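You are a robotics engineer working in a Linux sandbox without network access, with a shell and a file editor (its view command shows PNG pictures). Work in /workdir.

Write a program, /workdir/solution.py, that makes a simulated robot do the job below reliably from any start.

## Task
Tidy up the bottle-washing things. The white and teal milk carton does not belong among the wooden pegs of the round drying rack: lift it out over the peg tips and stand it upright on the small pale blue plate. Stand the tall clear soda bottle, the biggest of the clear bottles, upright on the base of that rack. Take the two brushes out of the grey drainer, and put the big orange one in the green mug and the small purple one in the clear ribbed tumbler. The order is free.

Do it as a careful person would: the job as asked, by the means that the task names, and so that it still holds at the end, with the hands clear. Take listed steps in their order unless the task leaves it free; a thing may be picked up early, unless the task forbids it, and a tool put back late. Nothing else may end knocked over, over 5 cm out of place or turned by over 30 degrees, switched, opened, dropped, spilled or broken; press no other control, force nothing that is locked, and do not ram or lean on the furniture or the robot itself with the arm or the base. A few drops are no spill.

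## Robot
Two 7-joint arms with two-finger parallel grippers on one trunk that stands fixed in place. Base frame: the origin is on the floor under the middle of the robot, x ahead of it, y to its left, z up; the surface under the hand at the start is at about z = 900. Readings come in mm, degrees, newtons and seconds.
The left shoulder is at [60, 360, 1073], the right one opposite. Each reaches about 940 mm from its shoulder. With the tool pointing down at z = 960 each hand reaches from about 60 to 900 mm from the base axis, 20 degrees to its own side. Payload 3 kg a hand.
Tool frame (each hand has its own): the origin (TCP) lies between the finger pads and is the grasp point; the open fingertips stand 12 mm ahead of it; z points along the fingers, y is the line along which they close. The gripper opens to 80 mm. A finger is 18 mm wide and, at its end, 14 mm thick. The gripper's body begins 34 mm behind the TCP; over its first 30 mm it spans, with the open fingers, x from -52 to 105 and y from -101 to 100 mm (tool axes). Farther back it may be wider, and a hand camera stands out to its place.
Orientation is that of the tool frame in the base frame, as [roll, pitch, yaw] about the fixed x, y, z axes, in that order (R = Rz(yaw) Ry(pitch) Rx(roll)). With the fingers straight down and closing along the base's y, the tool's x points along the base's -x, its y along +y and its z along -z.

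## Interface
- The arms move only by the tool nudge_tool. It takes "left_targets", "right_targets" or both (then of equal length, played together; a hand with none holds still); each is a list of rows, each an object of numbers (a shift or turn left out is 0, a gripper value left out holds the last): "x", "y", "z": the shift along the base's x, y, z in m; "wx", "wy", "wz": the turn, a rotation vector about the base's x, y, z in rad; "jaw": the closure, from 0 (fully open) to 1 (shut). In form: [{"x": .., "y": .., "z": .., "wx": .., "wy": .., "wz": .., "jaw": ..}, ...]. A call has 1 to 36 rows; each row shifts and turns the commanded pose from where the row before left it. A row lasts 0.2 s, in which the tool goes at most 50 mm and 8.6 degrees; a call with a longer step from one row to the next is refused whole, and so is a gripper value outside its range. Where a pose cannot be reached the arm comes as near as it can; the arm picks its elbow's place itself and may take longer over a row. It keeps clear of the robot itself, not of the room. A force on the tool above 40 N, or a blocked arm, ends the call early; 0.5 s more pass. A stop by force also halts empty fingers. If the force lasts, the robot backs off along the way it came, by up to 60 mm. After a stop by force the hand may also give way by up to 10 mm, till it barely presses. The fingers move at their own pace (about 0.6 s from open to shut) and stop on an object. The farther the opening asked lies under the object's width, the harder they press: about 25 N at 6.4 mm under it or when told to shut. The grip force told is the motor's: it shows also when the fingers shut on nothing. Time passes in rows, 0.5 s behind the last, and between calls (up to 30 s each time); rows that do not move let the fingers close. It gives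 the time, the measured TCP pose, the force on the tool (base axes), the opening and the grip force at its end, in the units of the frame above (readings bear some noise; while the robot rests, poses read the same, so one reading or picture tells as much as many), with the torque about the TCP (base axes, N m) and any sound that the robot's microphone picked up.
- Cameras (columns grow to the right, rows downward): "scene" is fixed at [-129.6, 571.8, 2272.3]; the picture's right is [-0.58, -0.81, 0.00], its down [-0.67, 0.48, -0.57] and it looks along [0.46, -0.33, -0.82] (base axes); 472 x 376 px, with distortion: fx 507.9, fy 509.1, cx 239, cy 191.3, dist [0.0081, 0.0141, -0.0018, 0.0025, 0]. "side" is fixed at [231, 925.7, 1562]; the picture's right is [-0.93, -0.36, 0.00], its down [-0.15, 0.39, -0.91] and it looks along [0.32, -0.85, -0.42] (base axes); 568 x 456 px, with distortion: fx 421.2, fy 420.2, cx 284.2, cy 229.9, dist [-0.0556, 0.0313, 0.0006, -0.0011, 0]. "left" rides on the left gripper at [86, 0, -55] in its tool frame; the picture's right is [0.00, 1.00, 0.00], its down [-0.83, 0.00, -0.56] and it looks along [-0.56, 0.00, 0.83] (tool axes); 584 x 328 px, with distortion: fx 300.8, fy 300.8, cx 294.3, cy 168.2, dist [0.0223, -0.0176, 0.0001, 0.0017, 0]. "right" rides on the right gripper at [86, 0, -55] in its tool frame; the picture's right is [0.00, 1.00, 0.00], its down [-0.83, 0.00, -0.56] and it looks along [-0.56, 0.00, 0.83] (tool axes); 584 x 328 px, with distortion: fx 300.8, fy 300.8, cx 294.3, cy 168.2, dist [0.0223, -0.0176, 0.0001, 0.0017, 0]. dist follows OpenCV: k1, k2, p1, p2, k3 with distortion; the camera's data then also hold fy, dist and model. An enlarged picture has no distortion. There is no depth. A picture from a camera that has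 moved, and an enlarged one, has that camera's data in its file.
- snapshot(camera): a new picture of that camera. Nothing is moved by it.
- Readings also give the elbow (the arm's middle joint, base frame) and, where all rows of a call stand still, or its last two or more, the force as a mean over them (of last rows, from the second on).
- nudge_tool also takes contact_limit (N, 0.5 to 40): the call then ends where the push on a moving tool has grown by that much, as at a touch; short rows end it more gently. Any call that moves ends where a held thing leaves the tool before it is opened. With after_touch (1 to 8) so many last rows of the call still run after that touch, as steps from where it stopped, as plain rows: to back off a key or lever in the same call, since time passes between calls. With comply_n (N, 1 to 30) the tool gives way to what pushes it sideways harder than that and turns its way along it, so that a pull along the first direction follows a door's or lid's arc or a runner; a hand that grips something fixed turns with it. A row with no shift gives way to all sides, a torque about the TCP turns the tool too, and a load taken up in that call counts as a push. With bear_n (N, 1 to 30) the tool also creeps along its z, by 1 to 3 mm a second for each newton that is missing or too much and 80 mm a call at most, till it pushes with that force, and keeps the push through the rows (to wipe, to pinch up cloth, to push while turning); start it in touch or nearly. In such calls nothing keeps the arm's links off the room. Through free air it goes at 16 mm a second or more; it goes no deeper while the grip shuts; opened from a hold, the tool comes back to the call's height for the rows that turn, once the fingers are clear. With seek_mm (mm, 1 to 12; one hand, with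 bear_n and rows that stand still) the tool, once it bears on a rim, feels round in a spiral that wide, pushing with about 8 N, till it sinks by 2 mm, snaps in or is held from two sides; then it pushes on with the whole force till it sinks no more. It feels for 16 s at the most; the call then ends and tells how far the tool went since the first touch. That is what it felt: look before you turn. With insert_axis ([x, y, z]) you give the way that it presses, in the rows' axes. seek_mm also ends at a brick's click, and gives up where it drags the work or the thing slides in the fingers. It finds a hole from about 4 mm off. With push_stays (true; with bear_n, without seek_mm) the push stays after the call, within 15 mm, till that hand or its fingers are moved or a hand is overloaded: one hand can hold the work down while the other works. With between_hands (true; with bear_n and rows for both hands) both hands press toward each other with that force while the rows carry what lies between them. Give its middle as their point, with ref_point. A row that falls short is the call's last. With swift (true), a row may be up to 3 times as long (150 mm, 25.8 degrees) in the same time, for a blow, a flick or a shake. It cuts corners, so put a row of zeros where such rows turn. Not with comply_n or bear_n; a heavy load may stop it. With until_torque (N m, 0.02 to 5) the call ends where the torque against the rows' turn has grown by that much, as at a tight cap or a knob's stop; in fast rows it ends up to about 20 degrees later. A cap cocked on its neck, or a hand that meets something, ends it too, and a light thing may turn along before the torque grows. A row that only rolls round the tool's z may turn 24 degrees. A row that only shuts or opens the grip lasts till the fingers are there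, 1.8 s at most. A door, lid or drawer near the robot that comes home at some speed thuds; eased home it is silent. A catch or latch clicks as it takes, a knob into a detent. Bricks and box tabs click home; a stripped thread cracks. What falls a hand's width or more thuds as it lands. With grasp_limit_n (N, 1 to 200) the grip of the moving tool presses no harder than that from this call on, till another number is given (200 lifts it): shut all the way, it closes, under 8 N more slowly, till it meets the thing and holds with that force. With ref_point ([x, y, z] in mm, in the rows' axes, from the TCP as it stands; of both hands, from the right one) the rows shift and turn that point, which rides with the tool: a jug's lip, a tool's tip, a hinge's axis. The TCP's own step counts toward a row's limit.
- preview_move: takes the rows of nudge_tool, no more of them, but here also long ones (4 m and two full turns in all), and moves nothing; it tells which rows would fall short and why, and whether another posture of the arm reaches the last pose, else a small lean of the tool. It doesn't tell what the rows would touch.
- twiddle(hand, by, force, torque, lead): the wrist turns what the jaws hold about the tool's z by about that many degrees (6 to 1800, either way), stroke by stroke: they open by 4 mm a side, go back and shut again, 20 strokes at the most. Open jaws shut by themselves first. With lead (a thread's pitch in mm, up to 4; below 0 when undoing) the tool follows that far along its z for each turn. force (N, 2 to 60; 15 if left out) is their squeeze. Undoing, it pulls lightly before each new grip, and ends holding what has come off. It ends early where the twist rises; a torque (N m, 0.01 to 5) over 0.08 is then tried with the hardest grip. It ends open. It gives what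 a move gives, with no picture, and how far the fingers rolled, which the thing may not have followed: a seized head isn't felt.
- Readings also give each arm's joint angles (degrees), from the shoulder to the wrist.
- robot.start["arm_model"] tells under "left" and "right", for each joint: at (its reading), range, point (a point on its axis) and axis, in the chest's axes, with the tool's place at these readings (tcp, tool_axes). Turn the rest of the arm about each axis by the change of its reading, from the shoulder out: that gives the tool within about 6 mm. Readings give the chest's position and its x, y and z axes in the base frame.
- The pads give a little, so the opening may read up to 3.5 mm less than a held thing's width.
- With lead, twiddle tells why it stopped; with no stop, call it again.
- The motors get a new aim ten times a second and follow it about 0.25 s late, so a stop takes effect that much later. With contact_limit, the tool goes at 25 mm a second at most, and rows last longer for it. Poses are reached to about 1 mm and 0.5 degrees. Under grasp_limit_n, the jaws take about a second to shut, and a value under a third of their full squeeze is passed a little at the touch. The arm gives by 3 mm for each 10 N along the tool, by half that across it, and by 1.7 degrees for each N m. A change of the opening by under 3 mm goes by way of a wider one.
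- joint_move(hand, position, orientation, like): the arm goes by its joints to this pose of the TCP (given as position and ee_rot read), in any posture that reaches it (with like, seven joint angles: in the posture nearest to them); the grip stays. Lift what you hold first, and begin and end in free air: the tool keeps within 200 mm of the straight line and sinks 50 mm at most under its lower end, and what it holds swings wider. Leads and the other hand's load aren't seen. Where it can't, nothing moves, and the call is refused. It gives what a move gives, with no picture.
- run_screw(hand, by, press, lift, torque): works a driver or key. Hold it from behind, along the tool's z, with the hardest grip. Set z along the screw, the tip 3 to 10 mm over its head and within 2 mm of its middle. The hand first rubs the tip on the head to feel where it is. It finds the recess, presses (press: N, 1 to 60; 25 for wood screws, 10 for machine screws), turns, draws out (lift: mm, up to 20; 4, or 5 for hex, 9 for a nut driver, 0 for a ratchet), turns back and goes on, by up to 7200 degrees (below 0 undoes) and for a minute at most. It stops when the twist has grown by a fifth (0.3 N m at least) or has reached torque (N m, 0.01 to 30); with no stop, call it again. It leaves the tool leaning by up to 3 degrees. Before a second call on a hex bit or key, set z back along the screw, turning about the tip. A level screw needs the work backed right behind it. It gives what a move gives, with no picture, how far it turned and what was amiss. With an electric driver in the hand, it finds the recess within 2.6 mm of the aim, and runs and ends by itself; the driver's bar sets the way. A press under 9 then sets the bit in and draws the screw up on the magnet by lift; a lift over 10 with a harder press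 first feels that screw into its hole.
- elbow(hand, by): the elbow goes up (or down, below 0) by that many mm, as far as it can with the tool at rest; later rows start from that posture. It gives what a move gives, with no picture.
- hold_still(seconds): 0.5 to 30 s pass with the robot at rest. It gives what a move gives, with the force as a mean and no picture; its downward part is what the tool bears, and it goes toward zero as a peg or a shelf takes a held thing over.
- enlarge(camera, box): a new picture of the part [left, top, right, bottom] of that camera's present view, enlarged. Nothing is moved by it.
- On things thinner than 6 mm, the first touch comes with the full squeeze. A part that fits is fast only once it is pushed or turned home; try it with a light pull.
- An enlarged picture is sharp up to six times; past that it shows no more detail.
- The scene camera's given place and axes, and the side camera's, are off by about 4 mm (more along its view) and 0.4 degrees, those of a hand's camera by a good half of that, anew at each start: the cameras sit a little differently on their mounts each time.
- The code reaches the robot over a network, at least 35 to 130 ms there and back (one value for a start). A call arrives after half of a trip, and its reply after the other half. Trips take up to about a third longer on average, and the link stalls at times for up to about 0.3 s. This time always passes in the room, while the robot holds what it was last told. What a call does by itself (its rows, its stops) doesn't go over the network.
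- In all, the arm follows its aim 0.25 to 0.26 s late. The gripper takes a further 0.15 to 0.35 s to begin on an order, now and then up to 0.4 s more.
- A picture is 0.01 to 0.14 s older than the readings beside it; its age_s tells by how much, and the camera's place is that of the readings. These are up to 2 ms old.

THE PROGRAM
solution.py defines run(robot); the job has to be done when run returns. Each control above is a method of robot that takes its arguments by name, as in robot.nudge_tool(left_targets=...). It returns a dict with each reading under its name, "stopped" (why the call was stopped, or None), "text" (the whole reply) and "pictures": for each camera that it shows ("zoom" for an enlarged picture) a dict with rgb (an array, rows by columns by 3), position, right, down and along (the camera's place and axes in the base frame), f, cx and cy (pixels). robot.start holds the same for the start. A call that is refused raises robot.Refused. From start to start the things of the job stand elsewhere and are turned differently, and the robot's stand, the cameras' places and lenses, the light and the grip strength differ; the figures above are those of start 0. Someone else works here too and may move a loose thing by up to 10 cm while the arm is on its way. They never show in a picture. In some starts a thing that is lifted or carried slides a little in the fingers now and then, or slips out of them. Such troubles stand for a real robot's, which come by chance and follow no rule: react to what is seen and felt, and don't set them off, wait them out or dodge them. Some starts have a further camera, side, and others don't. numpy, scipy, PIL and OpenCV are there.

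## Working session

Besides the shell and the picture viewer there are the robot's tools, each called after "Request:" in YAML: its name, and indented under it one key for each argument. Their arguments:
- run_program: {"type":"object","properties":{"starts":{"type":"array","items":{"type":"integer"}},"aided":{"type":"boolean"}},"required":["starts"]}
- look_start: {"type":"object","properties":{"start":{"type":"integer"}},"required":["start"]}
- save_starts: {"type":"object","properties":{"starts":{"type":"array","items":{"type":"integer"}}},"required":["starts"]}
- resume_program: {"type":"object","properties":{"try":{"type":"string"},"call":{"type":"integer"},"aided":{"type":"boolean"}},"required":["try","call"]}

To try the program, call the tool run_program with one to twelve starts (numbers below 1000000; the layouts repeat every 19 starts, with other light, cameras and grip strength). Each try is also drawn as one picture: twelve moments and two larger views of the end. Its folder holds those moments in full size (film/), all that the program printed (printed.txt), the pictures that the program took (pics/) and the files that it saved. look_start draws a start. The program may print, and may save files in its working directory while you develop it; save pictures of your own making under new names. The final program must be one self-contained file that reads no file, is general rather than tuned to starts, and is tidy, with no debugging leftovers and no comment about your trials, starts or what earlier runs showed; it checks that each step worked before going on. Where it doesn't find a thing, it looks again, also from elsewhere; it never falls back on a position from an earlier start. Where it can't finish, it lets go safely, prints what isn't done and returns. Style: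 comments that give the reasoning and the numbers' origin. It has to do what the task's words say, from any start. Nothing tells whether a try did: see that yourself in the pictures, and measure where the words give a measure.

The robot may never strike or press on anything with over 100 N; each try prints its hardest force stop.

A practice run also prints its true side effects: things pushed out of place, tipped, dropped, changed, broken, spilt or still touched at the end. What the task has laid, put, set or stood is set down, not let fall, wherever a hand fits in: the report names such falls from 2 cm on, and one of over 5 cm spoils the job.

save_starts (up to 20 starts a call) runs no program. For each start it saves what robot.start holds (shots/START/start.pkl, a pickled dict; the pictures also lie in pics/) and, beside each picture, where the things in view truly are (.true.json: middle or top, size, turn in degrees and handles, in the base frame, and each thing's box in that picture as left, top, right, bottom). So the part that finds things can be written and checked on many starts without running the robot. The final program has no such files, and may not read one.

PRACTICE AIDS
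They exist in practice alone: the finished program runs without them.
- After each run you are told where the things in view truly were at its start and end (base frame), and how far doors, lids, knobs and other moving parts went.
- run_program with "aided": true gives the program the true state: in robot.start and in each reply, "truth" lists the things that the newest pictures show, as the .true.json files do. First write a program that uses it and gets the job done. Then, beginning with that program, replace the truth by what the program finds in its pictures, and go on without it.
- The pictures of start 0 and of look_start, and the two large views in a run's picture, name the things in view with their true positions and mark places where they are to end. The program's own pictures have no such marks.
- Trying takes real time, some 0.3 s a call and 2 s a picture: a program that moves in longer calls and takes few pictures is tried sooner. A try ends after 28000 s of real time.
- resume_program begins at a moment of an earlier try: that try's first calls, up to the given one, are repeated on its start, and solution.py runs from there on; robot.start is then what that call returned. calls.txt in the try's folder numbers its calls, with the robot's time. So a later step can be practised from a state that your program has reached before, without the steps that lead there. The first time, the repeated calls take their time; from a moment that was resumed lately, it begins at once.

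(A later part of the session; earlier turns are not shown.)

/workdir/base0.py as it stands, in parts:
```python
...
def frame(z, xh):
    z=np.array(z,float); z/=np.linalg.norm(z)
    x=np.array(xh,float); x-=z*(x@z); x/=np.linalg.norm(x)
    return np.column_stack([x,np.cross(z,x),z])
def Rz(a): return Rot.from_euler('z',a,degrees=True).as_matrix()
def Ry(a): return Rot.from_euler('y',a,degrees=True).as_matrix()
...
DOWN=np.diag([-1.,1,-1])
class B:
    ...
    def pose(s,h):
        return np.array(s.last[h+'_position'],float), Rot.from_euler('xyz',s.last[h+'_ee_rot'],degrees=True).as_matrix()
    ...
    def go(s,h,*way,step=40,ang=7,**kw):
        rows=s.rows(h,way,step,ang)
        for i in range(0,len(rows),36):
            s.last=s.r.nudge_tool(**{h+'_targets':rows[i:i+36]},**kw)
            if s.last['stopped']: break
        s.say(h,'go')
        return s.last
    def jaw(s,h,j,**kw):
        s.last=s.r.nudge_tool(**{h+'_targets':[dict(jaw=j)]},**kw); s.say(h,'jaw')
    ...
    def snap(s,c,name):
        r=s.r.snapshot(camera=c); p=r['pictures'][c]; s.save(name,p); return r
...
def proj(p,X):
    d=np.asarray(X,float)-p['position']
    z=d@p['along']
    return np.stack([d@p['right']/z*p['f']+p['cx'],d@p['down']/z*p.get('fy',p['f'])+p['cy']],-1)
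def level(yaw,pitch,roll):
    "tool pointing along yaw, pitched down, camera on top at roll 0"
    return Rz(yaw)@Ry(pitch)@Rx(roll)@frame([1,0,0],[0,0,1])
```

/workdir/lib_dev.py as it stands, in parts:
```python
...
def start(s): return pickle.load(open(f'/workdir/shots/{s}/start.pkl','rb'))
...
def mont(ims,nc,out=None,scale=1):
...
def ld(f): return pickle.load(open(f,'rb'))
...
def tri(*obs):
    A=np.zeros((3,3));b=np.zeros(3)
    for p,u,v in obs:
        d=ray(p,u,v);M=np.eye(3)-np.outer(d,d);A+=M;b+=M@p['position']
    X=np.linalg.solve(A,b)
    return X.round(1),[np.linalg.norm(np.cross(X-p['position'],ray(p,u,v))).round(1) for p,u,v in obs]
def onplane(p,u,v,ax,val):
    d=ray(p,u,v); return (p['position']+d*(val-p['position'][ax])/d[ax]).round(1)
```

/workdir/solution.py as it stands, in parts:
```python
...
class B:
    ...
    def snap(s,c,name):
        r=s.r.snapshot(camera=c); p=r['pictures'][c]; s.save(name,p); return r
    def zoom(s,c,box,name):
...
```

View /workdir/v/m.png

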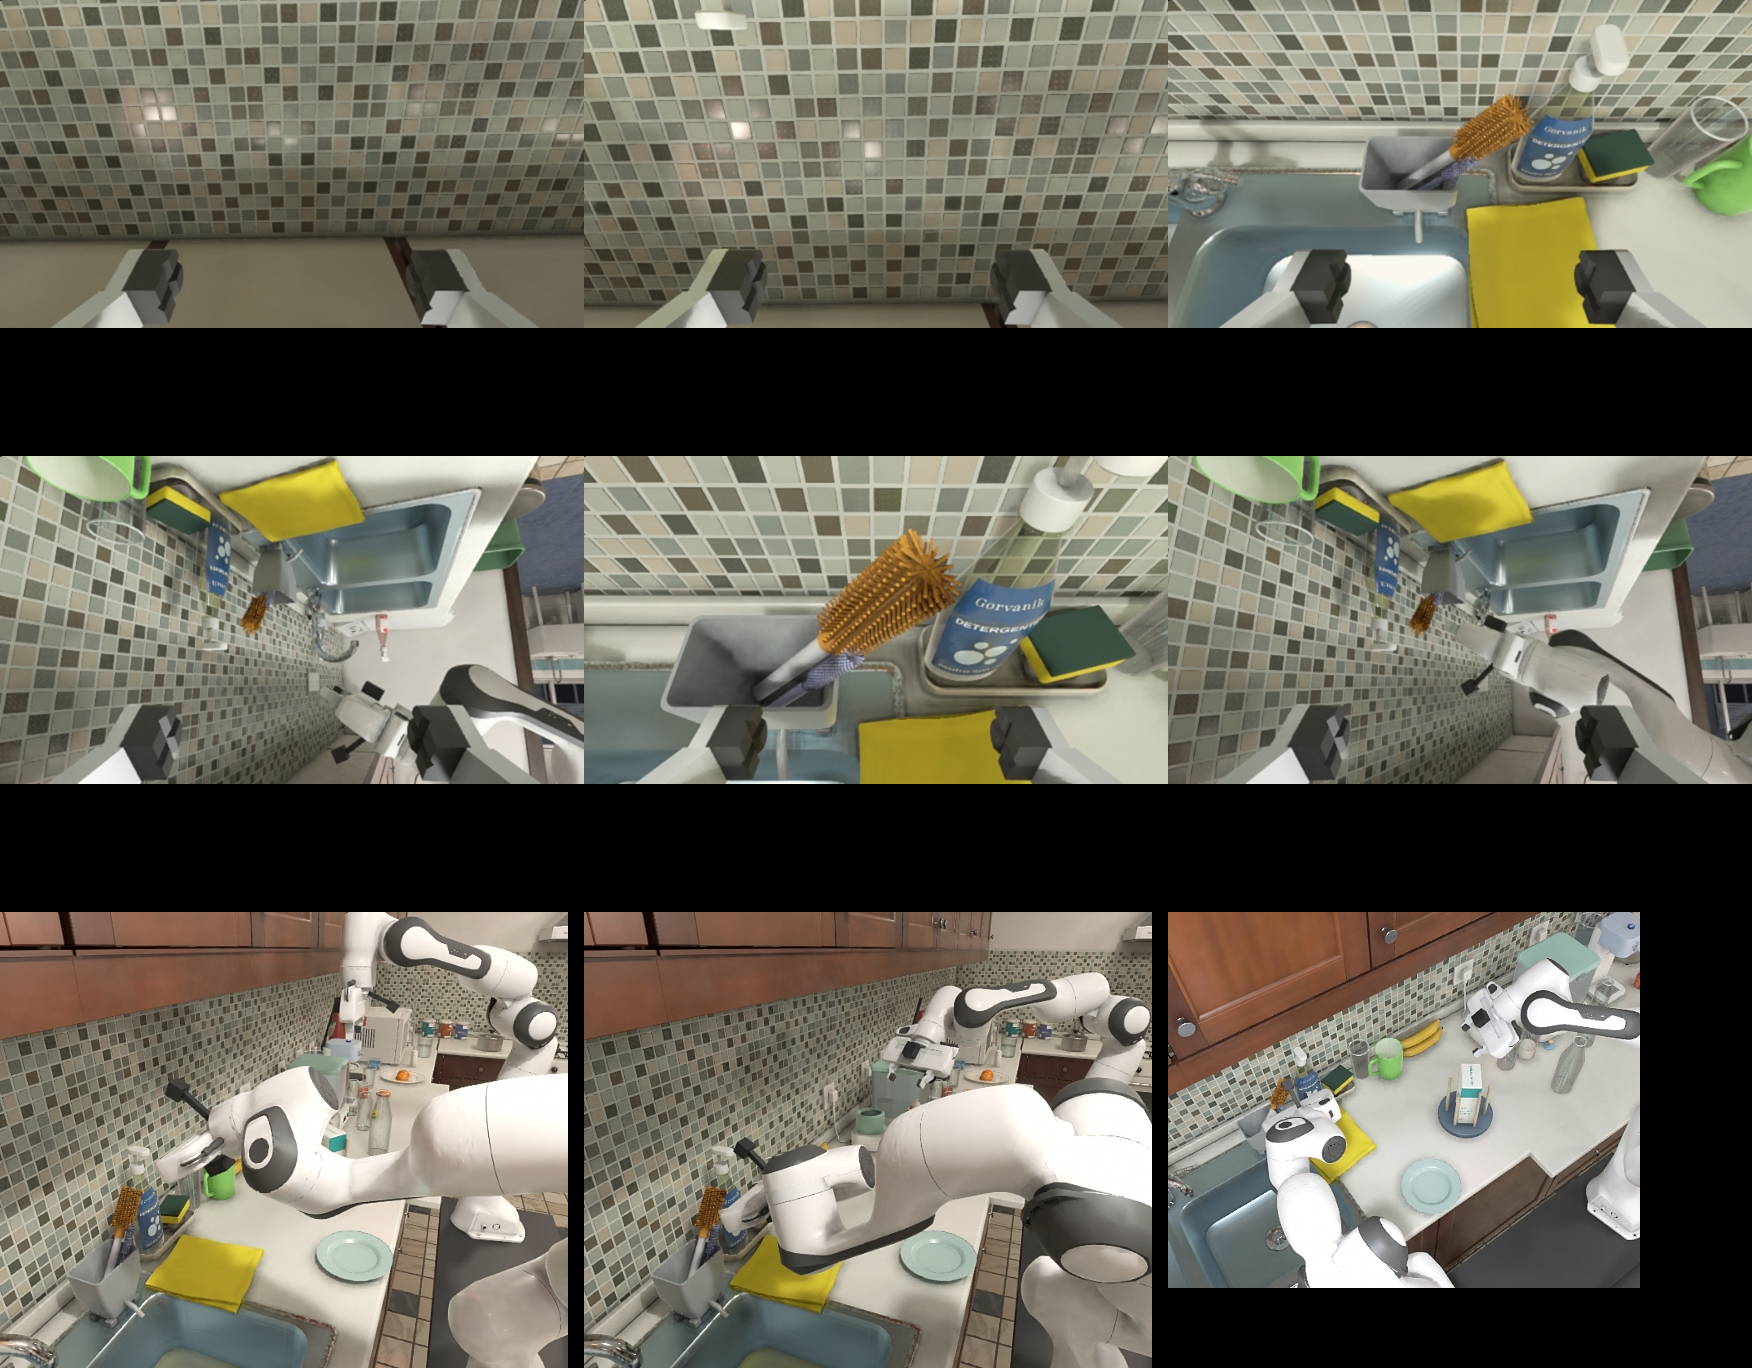

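```bash
cd /workdir; python3 - <<'E'
from lib_dev import *
from base0 import level, DOWN
P={k:ld(f'runs/003_start0/{k}.pkl') for k in 'abcdefghi'}
d,e,g,h=P['d'],P['e'],P['g'],P['h']
R=level(0,30,0);p=np.array([619.9,401.2,1248.9])
for o in[((d,180,178),(e,341,296)),((d,218,253),(e,373,234))]:
    X,r=tri(*o);print(R.T@(X-p),r)
X,r=tri((h,748-584,1150-912),(g,1470-1168,687-456));print(level(0,25,0).T@(X-[700.5,374.8,1127.3]),r)
print('wall/cab corner',tri((P['a'],395,238),(P['b'],995-584,304)))
s=start(0)['pictures']['side']
print(DOWN.T@(onplane(s,1092/2.5,170/2.5,1,211)-[352.2,211,1452]),DOWN.T@(onplane(s,862/2.5,170/2.5,1,-161)-[457.4,-161.5,1367.5]))
ims=[]
for pic,p,R in[(d,p,R),(e,p,R),(s,[352.2,211,1452],DOWN),(ld('runs/002_start0/j.pkl'),[580.8,400,1119.8],level(0,30,180))]:
    u,v=proj(pic,p+R@np.array([0,0,-110.])).astype(int)
    im=cv2.resize(pic['rgb'],None,fx=3,fy=3,interpolation=cv2.INTER_CUBIC)
    for X in[[0,0,0],[86,0,-55]]+[[x,y,-34] for x in(-52,105) for y in(-100,100)]:
        cv2.circle(im,tuple(np.int32((proj(pic,p+R@np.array(X,float))+.5)*3)),4,(255,0,0),-1)
    ims.append(im[max(0,v-110)*3:(v+110)*3,max(0,u-120)*3:(u+120)*3])
mont(ims,2)
E
```

```text
[ 87.31375631   4.9        -65.76813787] [np.float64(2.1), np.float64(2.1)]
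[-43.59256258  -2.6        -62.70453323] [np.float64(0.0), np.float64(0.0)]
[ 85.87839431   4.1        -69.72661896] [np.float64(2.7), np.float64(2.7)]
wall/cab corner (array([ 902. ,  576.5, 1569.8]), [np.float64(0.4), np.float64(0.4)])
[ 97.6   0.  -68. ] [ -26.7    0.5 -123.7]
```

View /workdir/v/m.png

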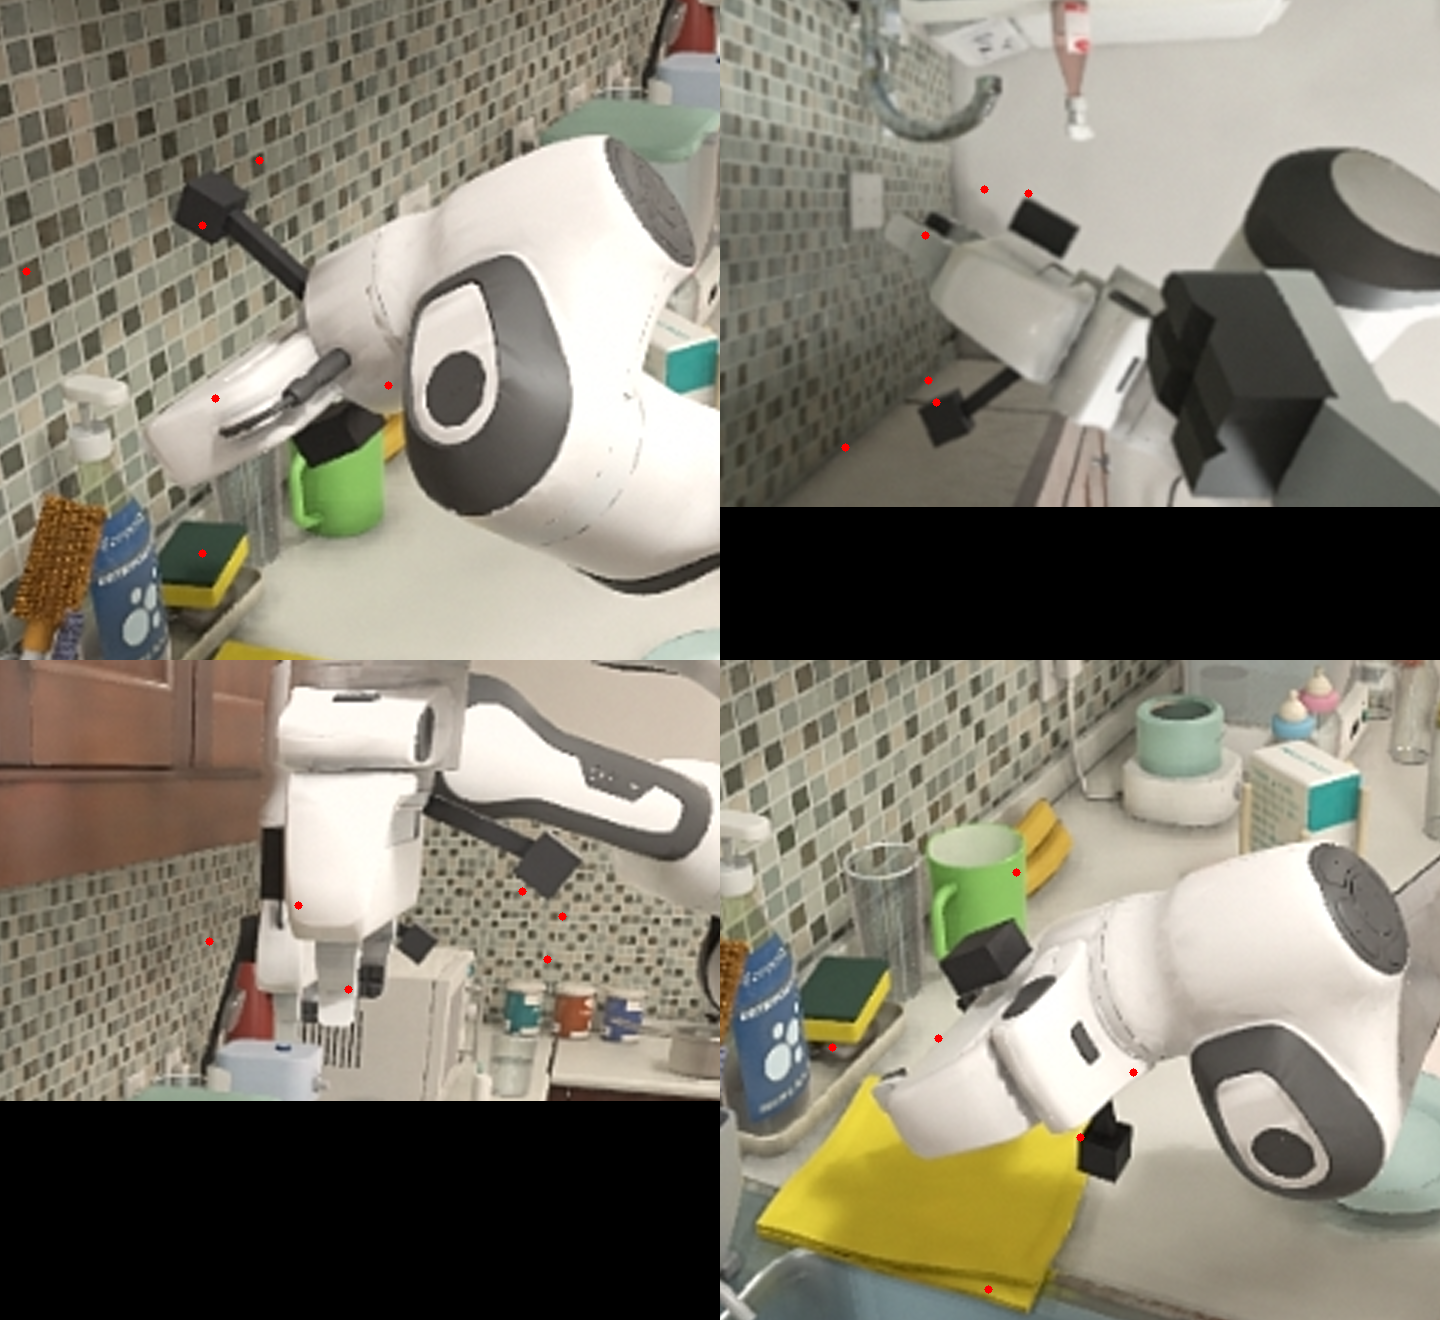

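```bash
cd /workdir; cat > aided1.py <<'E'
def unit(v): v=np.array(v,float); return v/np.linalg.norm(v)
UP=np.array([0,0,1.])
def heading(yaw,pitch): return (Rz(yaw)@Ry(pitch))[:,0]
def grip_frame(z,axis):
    return frame(z,-np.array(axis))
class A(B):
    T={}
    def upd(s,r):
        for t in r['truth']:
            o=s.T.get(t['name'])
            if o and 'tilt' in t and (np.linalg.norm(np.array(o['centre'])-t['centre'])>2 or abs(o['tilt']-t['tilt'])>1):
                print('     moved',t['name'],t['centre'],t['yaw'],t['tilt'],t.get('handles',''))
            s.T[t['name']]=t
    def say(s,h,tag=''):
        L=s.last
        print(tag,h[0],'t',L['time'],L[h+'_position'],'F',L[h+'_ft_force'],'T',L[h+'_torque'],'w',L[h+'_gripper_width'],L[h+'_gripper_force'],'q',np.int32(L[h+'_joint angles']),L['stopped'],[ (k,v) for k,v in L.items() if 'sound' in k or 'hear' in k])
        s.upd(L)
    def c(s,n): return np.array(s.T[n]['centre'])
def run(robot):
    b=A(robot); b.upd(robot.start)
    SH=np.array([60,360,1073.])
    b.go('left',([450,380,1250],level(0,60,180)))
    b.go('right',([400,-300,1330],level(40,90,180)))
    for name,cup,tilt,L,g,zb,lean in(('bottle brush','green plastic mug',38,245,200,909,25),('teat brush','ribbed tumbler',35,170,155,907,14)):
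        print('==',name)
        a=np.array([0,-np.sin(np.radians(tilt)),np.cos(np.radians(tilt))])
        G=b.c(name)+a*(g-L/2); z=heading(0,45); R=grip_frame(z,a)
        b.go('left',(G+[-170,0,110],R),(G-z*70,R))
        b.snap('left',name+'0')
        if L<200: b.jaw('left',.4)
        b.go('left',(G,R),step=15)
        b.jaw('left',1)
        b.snap('left',name+'1')
        b.go('left',(G+UP*125,R),step=15)
        b.snap('left',name+'2')
        C=b.c(cup)-([0,20,0] if L>200 else 0*UP); C[2]=zb
        d=unit((C-SH)*[1,1,0]); yaw=np.degrees(np.arctan2(d[1],d[0]))
        l=Rz(-60)@-d
        a2=UP*np.cos(np.radians(lean))+l*np.sin(np.radians(lean))
        # keep the angle between tool and brush
        al=np.arccos(-z@a); e=unit(d-a2*(d@a2)); z2=-a2*np.cos(al)+e*np.sin(al); R2=grip_frame(z2,a2)
        P=C-l*(26 if L>200 else 14)+a2*g+UP*4
        b.go('left',(G+[-110,0,130],R),(P+UP*140-d*90,R2))
        b.upd(b.snap('right',name+'3'))
        C=b.c(cup)-([0,20,0] if L>200 else 0*UP); C[2]=zb
        P=C-l*(26 if L>200 else 14)+a2*g+UP*4
        b.go('left',(P+UP*140,R2))
        b.snap('right',name+'4');b.snap('left',name+'5')
        b.go('left',(P+UP*20,R2),step=15)
        b.go('left',(P-UP*6,R2),step=3,contact_limit=3)
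        b.snap('right',name+'6')
        b.jaw('left',0 if L>200 else .3)
        p,_=b.pose('left')
        b.go('left',(p-z2*80,None),(p-z2*80-d*100+UP*40,None))
        b.jaw('left',0)
    print('== carton')
    C=b.c('milk carton'); u=heading(-37,0); R=level(-37,60,180); z=R[:,2]
    G=C+UP*(95-20)-u*22
    b.go('left',([400,250,1250],R),(G-z*70,R))
    b.snap('left','c0');b.snap('right','c1')
    b.go('left',(G,R),step=5,contact_limit=5)
    b.jaw('left',1)
    b.snap('left','c2')
    b.go('left',(G+UP*200,R),step=15)
    b.last=robot.hold_still(seconds=1); b.say('left','hold')
    b.snap('left','c3')
    P=b.c('dessert plate')*[1,1,0]-u*22+UP*(908+170)
    b.go('left',(P+UP*214,R),(P+UP*40,R),step=25)
    P=b.c('dessert plate')*[1,1,0]-u*22+UP*(908+170)
    b.go('left',(P+UP*40,R),(P+UP*25,R))
    b.go('left',(P-UP*6,R),step=3,contact_limit=4)
    b.jaw('left',0)
    b.go('left',(P+UP*100,R),([350,250,1330],level(-50,90,180)))
    b.upd(b.snap('left','c4'))
    print('== bottle')
    C=b.c('soda bottle'); R=level(0,90,180)
    G=C*[1,1,0]+UP*(1125-15)
    b.go('right',(G+UP*220,R),(G+UP*70,R))
    b.upd(b.snap('right','b0'))
    C=b.c('soda bottle');G=C*[1,1,0]+UP*(1125-15)
    b.go('right',(G+UP*70,R),(G+UP*40,R))
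    b.go('right',(G,R),step=5,contact_limit=5)
    b.jaw('right',1)
    b.snap('right','b1')
    b.go('right',(G+UP*225,R),step=20)
    b.last=robot.hold_still(seconds=1); b.say('right','hold')
    P=b.c('bottle drying rack')*[1,1,0]+UP*(922+210)
    b.go('right',(P+UP*203,R),step=25)
    b.snap('left','b2');b.snap('right','b3')
    b.go('right',(P+UP*20,R),step=15)
    b.go('right',(P-UP*6,R),step=3,contact_limit=3)
    b.jaw('right',0)
    b.go('right',(P+UP*150,R))
    b.snap('left','b4')
    print(' '*3000)
E
cat base0.py aided1.py > solution.py
```

```text
(no output)
```

Request:
run_program:
  starts: [0]
  aided: true

```text
start 0: the program ran to its end; ended at 104 s after 70 calls; force stops 0; side effects: none; picture: runs/004_start0/film.png
truly, at the start (base frame, mm): milk carton middle [500.0, -100.0, 1017.0], turned -37.0 degrees; dessert plate middle [361.0, 142.0, 909.0], turned 83.0 degrees; soda bottle middle [404.0, -438.0, 1012.0], turned 84.0 degrees; bottle drying rack middle [500.0, -100.0, 1000.0], turned -90.0 degrees; bottle brush middle [784.0, 425.0, 1020.0], turned -90.0 degrees; green plastic mug middle [792.0, 12.0, 959.0], turned 90.0 degrees; teat brush middle [764.0, 440.0, 990.0], turned -90.0 degrees; ribbed tumbler middle [840.0, 77.0, 968.0], turned -90.0 degrees; blue baby bottle teat middle [580.0, -345.0, 1061.0], turned -90.0 degrees; pink baby bottle teat middle [575.0, -435.0, 1061.0], turned -90.0 degrees
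truly, at the end (base frame, mm): milk carton middle [360.0, 142.0, 1003.0], turned -37.0 degrees; dessert plate middle [361.0, 142.0, 909.0], turned 83.0 degrees; soda bottle middle [498.0, -99.0, 1034.0], turned 83.0 degrees; bottle drying rack middle [498.0, -100.0, 1000.0], turned -91.0 degrees; bottle brush middle [818.0, 15.0, 1016.0], turned -82.0 degrees; green plastic mug middle [792.0, 12.0, 959.0], turned 90.0 degrees; teat brush middle [841.0, 88.0, 986.0], turned -79.0 degrees; ribbed tumbler middle [840.0, 77.0, 968.0], turned -90.0 degrees; blue baby bottle teat middle [580.0, -345.0, 1061.0], turned -90.0 degrees; blue baby bottle middle [580.0, -345.0, 975.0], turned -90.0 degrees; pink baby bottle teat middle [575.0, -435.0, 1061.0], turned -90.0 degrees
truly, parts that move: dish soap bottle pump slides from 0 (shut) to 14 (open) mm: -0 at the start, -0 to -0 on the way, -0 at the end; bottle warmer dial turns from 0 (shut) to 110 (open) degrees: 0 at the start, 0 to 0 on the way, 0 at the end; steam steriliser lid turns from 0 (shut) to 88 (open) degrees: -0 at the start, -0 to -0 on the way, -0 at the end
```

```bash
cd /workdir; d=$(ls -d runs/* | tail -1); cat $d/printed.txt | sed 's/  */ /g'
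```

```text
go l t 2.2 [449.1, 380.1, 1250.1] F [-0.4, 0.4, 1.1] T [0.03, -0.05, 0.0] w 79.8 0.2 q [ 7 -48 -8 144 -7 54 3] None []
go r t 4.0 [400.6, -301.5, 1331.2] F [0.7, -0.7, -0.1] T [0.03, 0.02, 0.01] w 80.1 0.1 q [ 16 -33 -4 112 -2 101 -27] None []
== bottle brush
go l t 6.9 [733.3, 376.7, 1132.9] F [-0.8, 0.4, 0.3] T [-0.02, 0.0, 0.0] w 79.8 0.2 q [ 30 5 -30 121 16 9 -62] None []
go l t 8.7 [785.8, 377.4, 1079.7] F [-0.3, -0.3, 0.1] T [0.01, 0.01, -0.02] w 79.8 0.0 q [ 20 18 -19 111 32 6 -74] None []
jaw l t 10.4 [785.7, 377.4, 1079.8] F [-0.1, 0.5, 0.5] T [-0.01, 0.0, -0.01] w 18.2 24.7 q [ 20 18 -19 111 32 6 -74] None []
go l t 13.0 [782.4, 377.2, 1205.9] F [-0.6, 0.0, -0.6] T [-0.02, 0.0, 0.01] w 18.2 25.3 q [ 31 10 -34 105 15 21 -59] None []
 moved bottle brush [781.0, 424.0, 1146.0] -89.0 38 [[781.0, 417.0, 1156.0]]
go l t 16.2 [709.1, 91.0, 1233.6] F [-0.8, -0.8, -0.9] T [-0.01, -0.01, -0.03] w 18.2 24.7 q [ 61 6 -36 105 98 10 -74] None []
 moved bottle brush [709.0, 60.0, 1164.0] -82.0 25 [[709.0, 65.0, 1175.0]]
go l t 17.5 [786.9, 50.9, 1232.8] F [-0.8, 0.9, 0.7] T [0.0, 0.0, 0.02] w 18.2 25.3 q [ 58 25 -40 87 95 18 -61] None []
 moved bottle brush [787.0, 19.0, 1164.0] -82.0 26 [[787.0, 24.0, 1175.0]]
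go l t 19.8 [789.5, 51.3, 1117.1] F [-0.2, -0.7, -0.7] T [0.01, -0.02, 0.03] w 18.2 25.3 q [ 56 32 -38 90 120 21 -83] None []
 moved bottle brush [789.0, 19.0, 1048.0] -82.0 26 [[789.0, 24.0, 1059.0]]
go l t 22.6 [789.1, 48.8, 1089.4] F [-0.3, 0.7, 0.6] T [-0.11, -0.03, 0.03] w 18.2 25.2 q [ 56 34 -38 91 126 22 -89] stopped in row 10 (left hand): the force on the tool changed by as much as was asked; the commanded pose now lies on the row's line, as far along as the tool got []
 moved bottle brush [790.0, 17.0, 1020.0] -82.0 25 [[789.0, 22.0, 1031.0]]
jaw l t 24.0 [789.3, 48.3, 1089.1] F [-1.2, 0.0, 0.1] T [-0.01, 0.02, -0.01] w 79.8 0.1 q [ 56 34 -38 90 125 22 -88] None []
 moved bottle brush [791.0, 26.0, 1014.0] -93.0 32 [[791.0, 33.0, 1024.0]]
go l t 25.6 [637.6, 135.6, 1154.0] F [-0.2, 0.0, 0.1] T [-0.01, -0.02, 0.08] w 79.8 0.1 q [ 65 -5 -40 121 130 10 -114] None []
jaw l t 26.4 [637.0, 136.5, 1155.0] F [-0.2, 0.1, 0.2] T [0.01, -0.03, -0.03] w 79.8 0.1 q [ 65 -5 -40 122 129 10 -113] None []
== teat brush
go l t 29.5 [715.3, 401.2, 1097.9] F [-0.9, 0.4, 0.2] T [0.01, 0.02, 0.0] w 79.8 0.2 q [ 9 5 -10 126 22 3 -67] None []
jaw l t 30.9 [715.4, 400.7, 1097.4] F [-0.3, 0.8, 0.0] T [0.03, 0.02, 0.0] w 47.8 0.1 q [ 9 5 -10 126 22 3 -67] None []
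go l t 32.5 [763.9, 400.4, 1049.6] F [-0.1, -0.6, 0.3] T [0.01, 0.01, 0.01] w 47.8 0.0 q [ 3 17 -2 117 31 1 -75] None []
jaw l t 34.2 [763.9, 400.4, 1049.3] F [-0.3, 0.0, 0.4] T [-0.03, 0.03, 0.02] w 5.2 24.6 q [ 3 17 -2 117 31 1 -75] None []
go l t 36.7 [765.8, 398.8, 1170.8] F [-0.3, 0.3, -0.7] T [0.0, 0.0, -0.02] w 5.2 25.4 q [ 12 8 -15 111 13 15 -58] None []
 moved teat brush [767.0, 439.0, 1112.0] -90.0 35 [[767.0, 435.0, 1119.0]]
go l t 39.6 [749.2, 130.5, 1201.1] F [-0.9, -0.4, -0.2] T [0.0, 0.01, 0.0] w 5.2 25.1 q [ 26 11 -2 106 66 2 -53] None []
 moved teat brush [753.0, 114.0, 1132.0] -79.0 14 [[753.0, 115.0, 1140.0]]
go l t 41.6 [836.8, 102.6, 1202.4] F [0.0, 0.6, -0.6] T [-0.02, 0.02, 0.02] w 5.2 24.6 q [ 31 27 -12 85 53 9 -37] None []
 moved bottle brush [818.0, 15.0, 1016.0] -82.0 30 [[821.0, 21.0, 1027.0]]
 moved teat brush [841.0, 86.0, 1133.0] -79.0 14 [[840.0, 88.0, 1141.0]]
go l t 44.8 [835.8, 98.1, 1081.7] F [-0.2, -0.2, -1.3] T [0.0, 0.01, 0.03] w 5.2 25.0 q [ 16 35 11 82 82 -1 -74] None []
 moved teat brush [840.0, 81.0, 1012.0] -80.0 14 [[839.0, 83.0, 1021.0]]
go l t 47.5 [834.6, 99.7, 1056.8] F [-0.5, 1.1, 0.2] T [0.05, -0.05, 0.02] w 5.2 24.9 q [ 12 38 15 80 94 -3 -89] stopped in row 9 (left hand): the force on the tool changed by as much as was asked; the commanded pose now lies on the row's line, as far along as the tool got []
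 moved teat brush [839.0, 82.0, 988.0] -80.0 14 [[838.0, 84.0, 996.0]]
jaw l t 48.7 [834.5, 99.6, 1056.7] F [0.3, -0.6, -0.7] T [-0.03, 0.01, -0.02] w 56.4 0.0 q [ 12 38 15 80 94 -3 -89] None []
 moved teat brush [841.0, 88.0, 986.0] -79.0 18 [[841.0, 91.0, 994.0]]
go l t 50.3 [676.7, 167.1, 1134.8] F [1.1, -0.4, 0.0] T [-0.02, -0.03, 0.01] w 56.4 0.1 q [ 9 3 13 115 118 2 -106] None []
jaw l t 51.5 [676.2, 167.1, 1134.1] F [1.1, 0.3, -0.1] T [-0.01, 0.01, -0.01] w 80.2 0.1 q [ 9 3 13 115 118 2 -106] None []
== carton
go l t 55.6 [461.5, -67.5, 1155.9] F [0.2, 0.4, 0.2] T [-0.04, -0.01, 0.01] w 80.2 0.1 q [-20 -22 63 126 25 36 -6] None []
go l t 59.2 [477.9, -87.5, 1088.7] F [0.8, -1.2, -0.7] T [0.02, -0.01, 0.0] w 80.2 0.1 q [-38 -12 85 127 15 24 0] None []
jaw l t 60.8 [478.4, -86.8, 1089.1] F [2.7, 3.3, 0.0] T [0.04, 0.04, 0.07] w 60.1 24.8 q [-39 -12 85 127 15 24 0] None []
 moved milk carton [499.0, -102.0, 1017.0] -37.0 0 
go l t 64.2 [482.7, -86.3, 1291.1] F [0.3, 0.7, -10.5] T [0.13, 0.19, -0.05] w 60.1 25.4 q [-26 -18 64 103 18 55 -2] None []
 moved milk carton [501.0, -100.0, 1218.0] -37.0 2 
 moved bottle drying rack [498.0, -100.0, 1000.0] -91.0 0 
hold l t 65.8 [481.9, -86.8, 1291.3] F [-0.1, -0.1, -10.0] T [0.16, 0.18, -0.02] w 60.1 24.8 q [-26 -19 64 104 18 54 -2] None []
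go l t 70.2 [345.9, 155.6, 1117.6] F [0.3, -1.1, -10.2] T [0.16, 0.19, -0.03] w 60.1 24.9 q [ 4 -62 29 164 42 49 -32] None []
 moved milk carton [364.0, 143.0, 1044.0] -37.0 3 
go l t 71.2 [344.4, 155.2, 1103.0] F [0.3, -0.3, -10.5] T [0.16, 0.22, 0.01] w 60.1 25.2 q [ 5 -61 30 166 44 46 -32] None []
 moved milk carton [362.0, 142.0, 1030.0] -37.0 3 
go l t 73.9 [341.0, 156.1, 1078.6] F [-0.5, 0.4, -10.4] T [0.14, 0.15, 0.03] w 60.1 25.4 q [ 7 -61 33 169 47 43 -32] stopped in row 11 (left hand): the force on the tool changed by as much as was asked; the commanded pose now lies on the row's line, as far along as the tool got []
 moved milk carton [358.0, 144.0, 1005.0] -37.0 3 
jaw l t 74.9 [342.1, 155.8, 1078.7] F [0.4, 0.1, 0.6] T [-0.07, 0.0, -0.03] w 79.9 0.2 q [ 7 -60 33 169 47 43 -33] None []
 moved milk carton [360.0, 142.0, 1003.0] -37.0 5 
go l t 77.8 [352.7, 250.0, 1329.7] F [-0.6, 0.4, -0.5] T [0.01, 0.0, 0.01] w 79.9 0.0 q [ -3 -40 13 115 9 103 -40] None []
== bottle
go r t 80.4 [403.4, -436.7, 1179.8] F [-1.2, -0.7, 0.2] T [-0.01, -0.01, 0.02] w 80.1 0.0 q [ 1 -38 -10 137 -6 80 -5] None []
go r t 81.4 [404.7, -437.0, 1149.6] F [0.0, 0.6, -0.4] T [-0.01, -0.04, 0.0] w 80.1 0.0 q [ 0 -38 -10 142 -6 75 -5] None []
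go r t 83.6 [404.4, -440.1, 1110.8] F [-0.1, -0.4, 0.5] T [-0.01, 0.01, -0.02] w 80.1 0.1 q [ 0 -37 -11 147 -7 69 -6] None []
jaw r t 85.7 [404.4, -440.0, 1111.0] F [0.1, 0.5, 0.1] T [-0.04, -0.02, -0.06] w 39.7 24.3 q [ 0 -37 -11 147 -7 69 -6] None []
go r t 88.7 [403.7, -437.9, 1334.8] F [0.3, -0.5, -0.9] T [0.0, -0.01, 0.01] w 39.7 24.1 q [ 1 -32 -8 110 -4 101 -7] None []
 moved soda bottle [403.0, -437.0, 1237.0] 83.0 0 
hold r t 90.2 [403.7, -438.0, 1334.7] F [0.5, -0.3, -0.6] T [0.01, -0.03, 0.03] w 39.7 23.9 q [ 1 -32 -8 110 -4 101 -7] None []
go r t 94.5 [498.0, -101.0, 1334.5] F [0.1, 1.2, -0.8] T [-0.02, 0.03, 0.02] w 39.7 24.0 q [ 11 -4 17 84 1 100 29] None []
 moved soda bottle [497.0, -101.0, 1236.0] 83.0 0 
go r t 98.5 [498.0, -99.6, 1153.0] F [0.3, -0.2, -0.5] T [-0.02, -0.02, 0.0] w 39.7 24.2 q [ 11 -9 17 116 3 72 28] None []
 moved soda bottle [497.0, -99.0, 1055.0] 83.0 0 
go r t 101.1 [499.2, -99.3, 1132.9] F [0.4, 0.1, 0.2] T [-0.04, -0.02, 0.0] w 39.7 24.1 q [ 11 -9 18 119 3 69 28] stopped in row 10 (right hand): the force on the tool changed by as much as was asked; the commanded pose now lies on the row's line, as far along as the tool got []
 moved soda bottle [499.0, -99.0, 1035.0] 83.0 0 
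jaw r t 102.2 [498.6, -100.2, 1132.7] F [0.4, -0.2, -0.2] T [-0.04, 0.02, 0.0] w 79.8 0.1 q [ 11 -9 17 119 3 69 28] None []
go r t 103.7 [498.7, -98.7, 1282.9] F [0.6, 0.1, -1.1] T [0.03, 0.07, -0.01] w 79.8 0.0 q [11 -8 17 96 2 91 28] None []
 
```

```bash
cd /workdir; python3 - <<'E'
from lib_dev import *
ks=['bottle brush0','bottle brush2','bottle brush4','bottle brush5','teat brush0','teat brush2','teat brush4','teat brush5','c0','c1','c3','c4','b0','b1','b2']
mont([ld(f'runs/004_start0/{k}.pkl')['rgb'] for k in ks],3)
E
sed -i 's/^        r=s.r.snapshot(camera=c); p=r/        if name[-1] not in "03" or name[0]=="c" and name!="c4": return s.last\n        r=s.r.snapshot(camera=c); p=r/' solution.py
```

```text
(no output)
```

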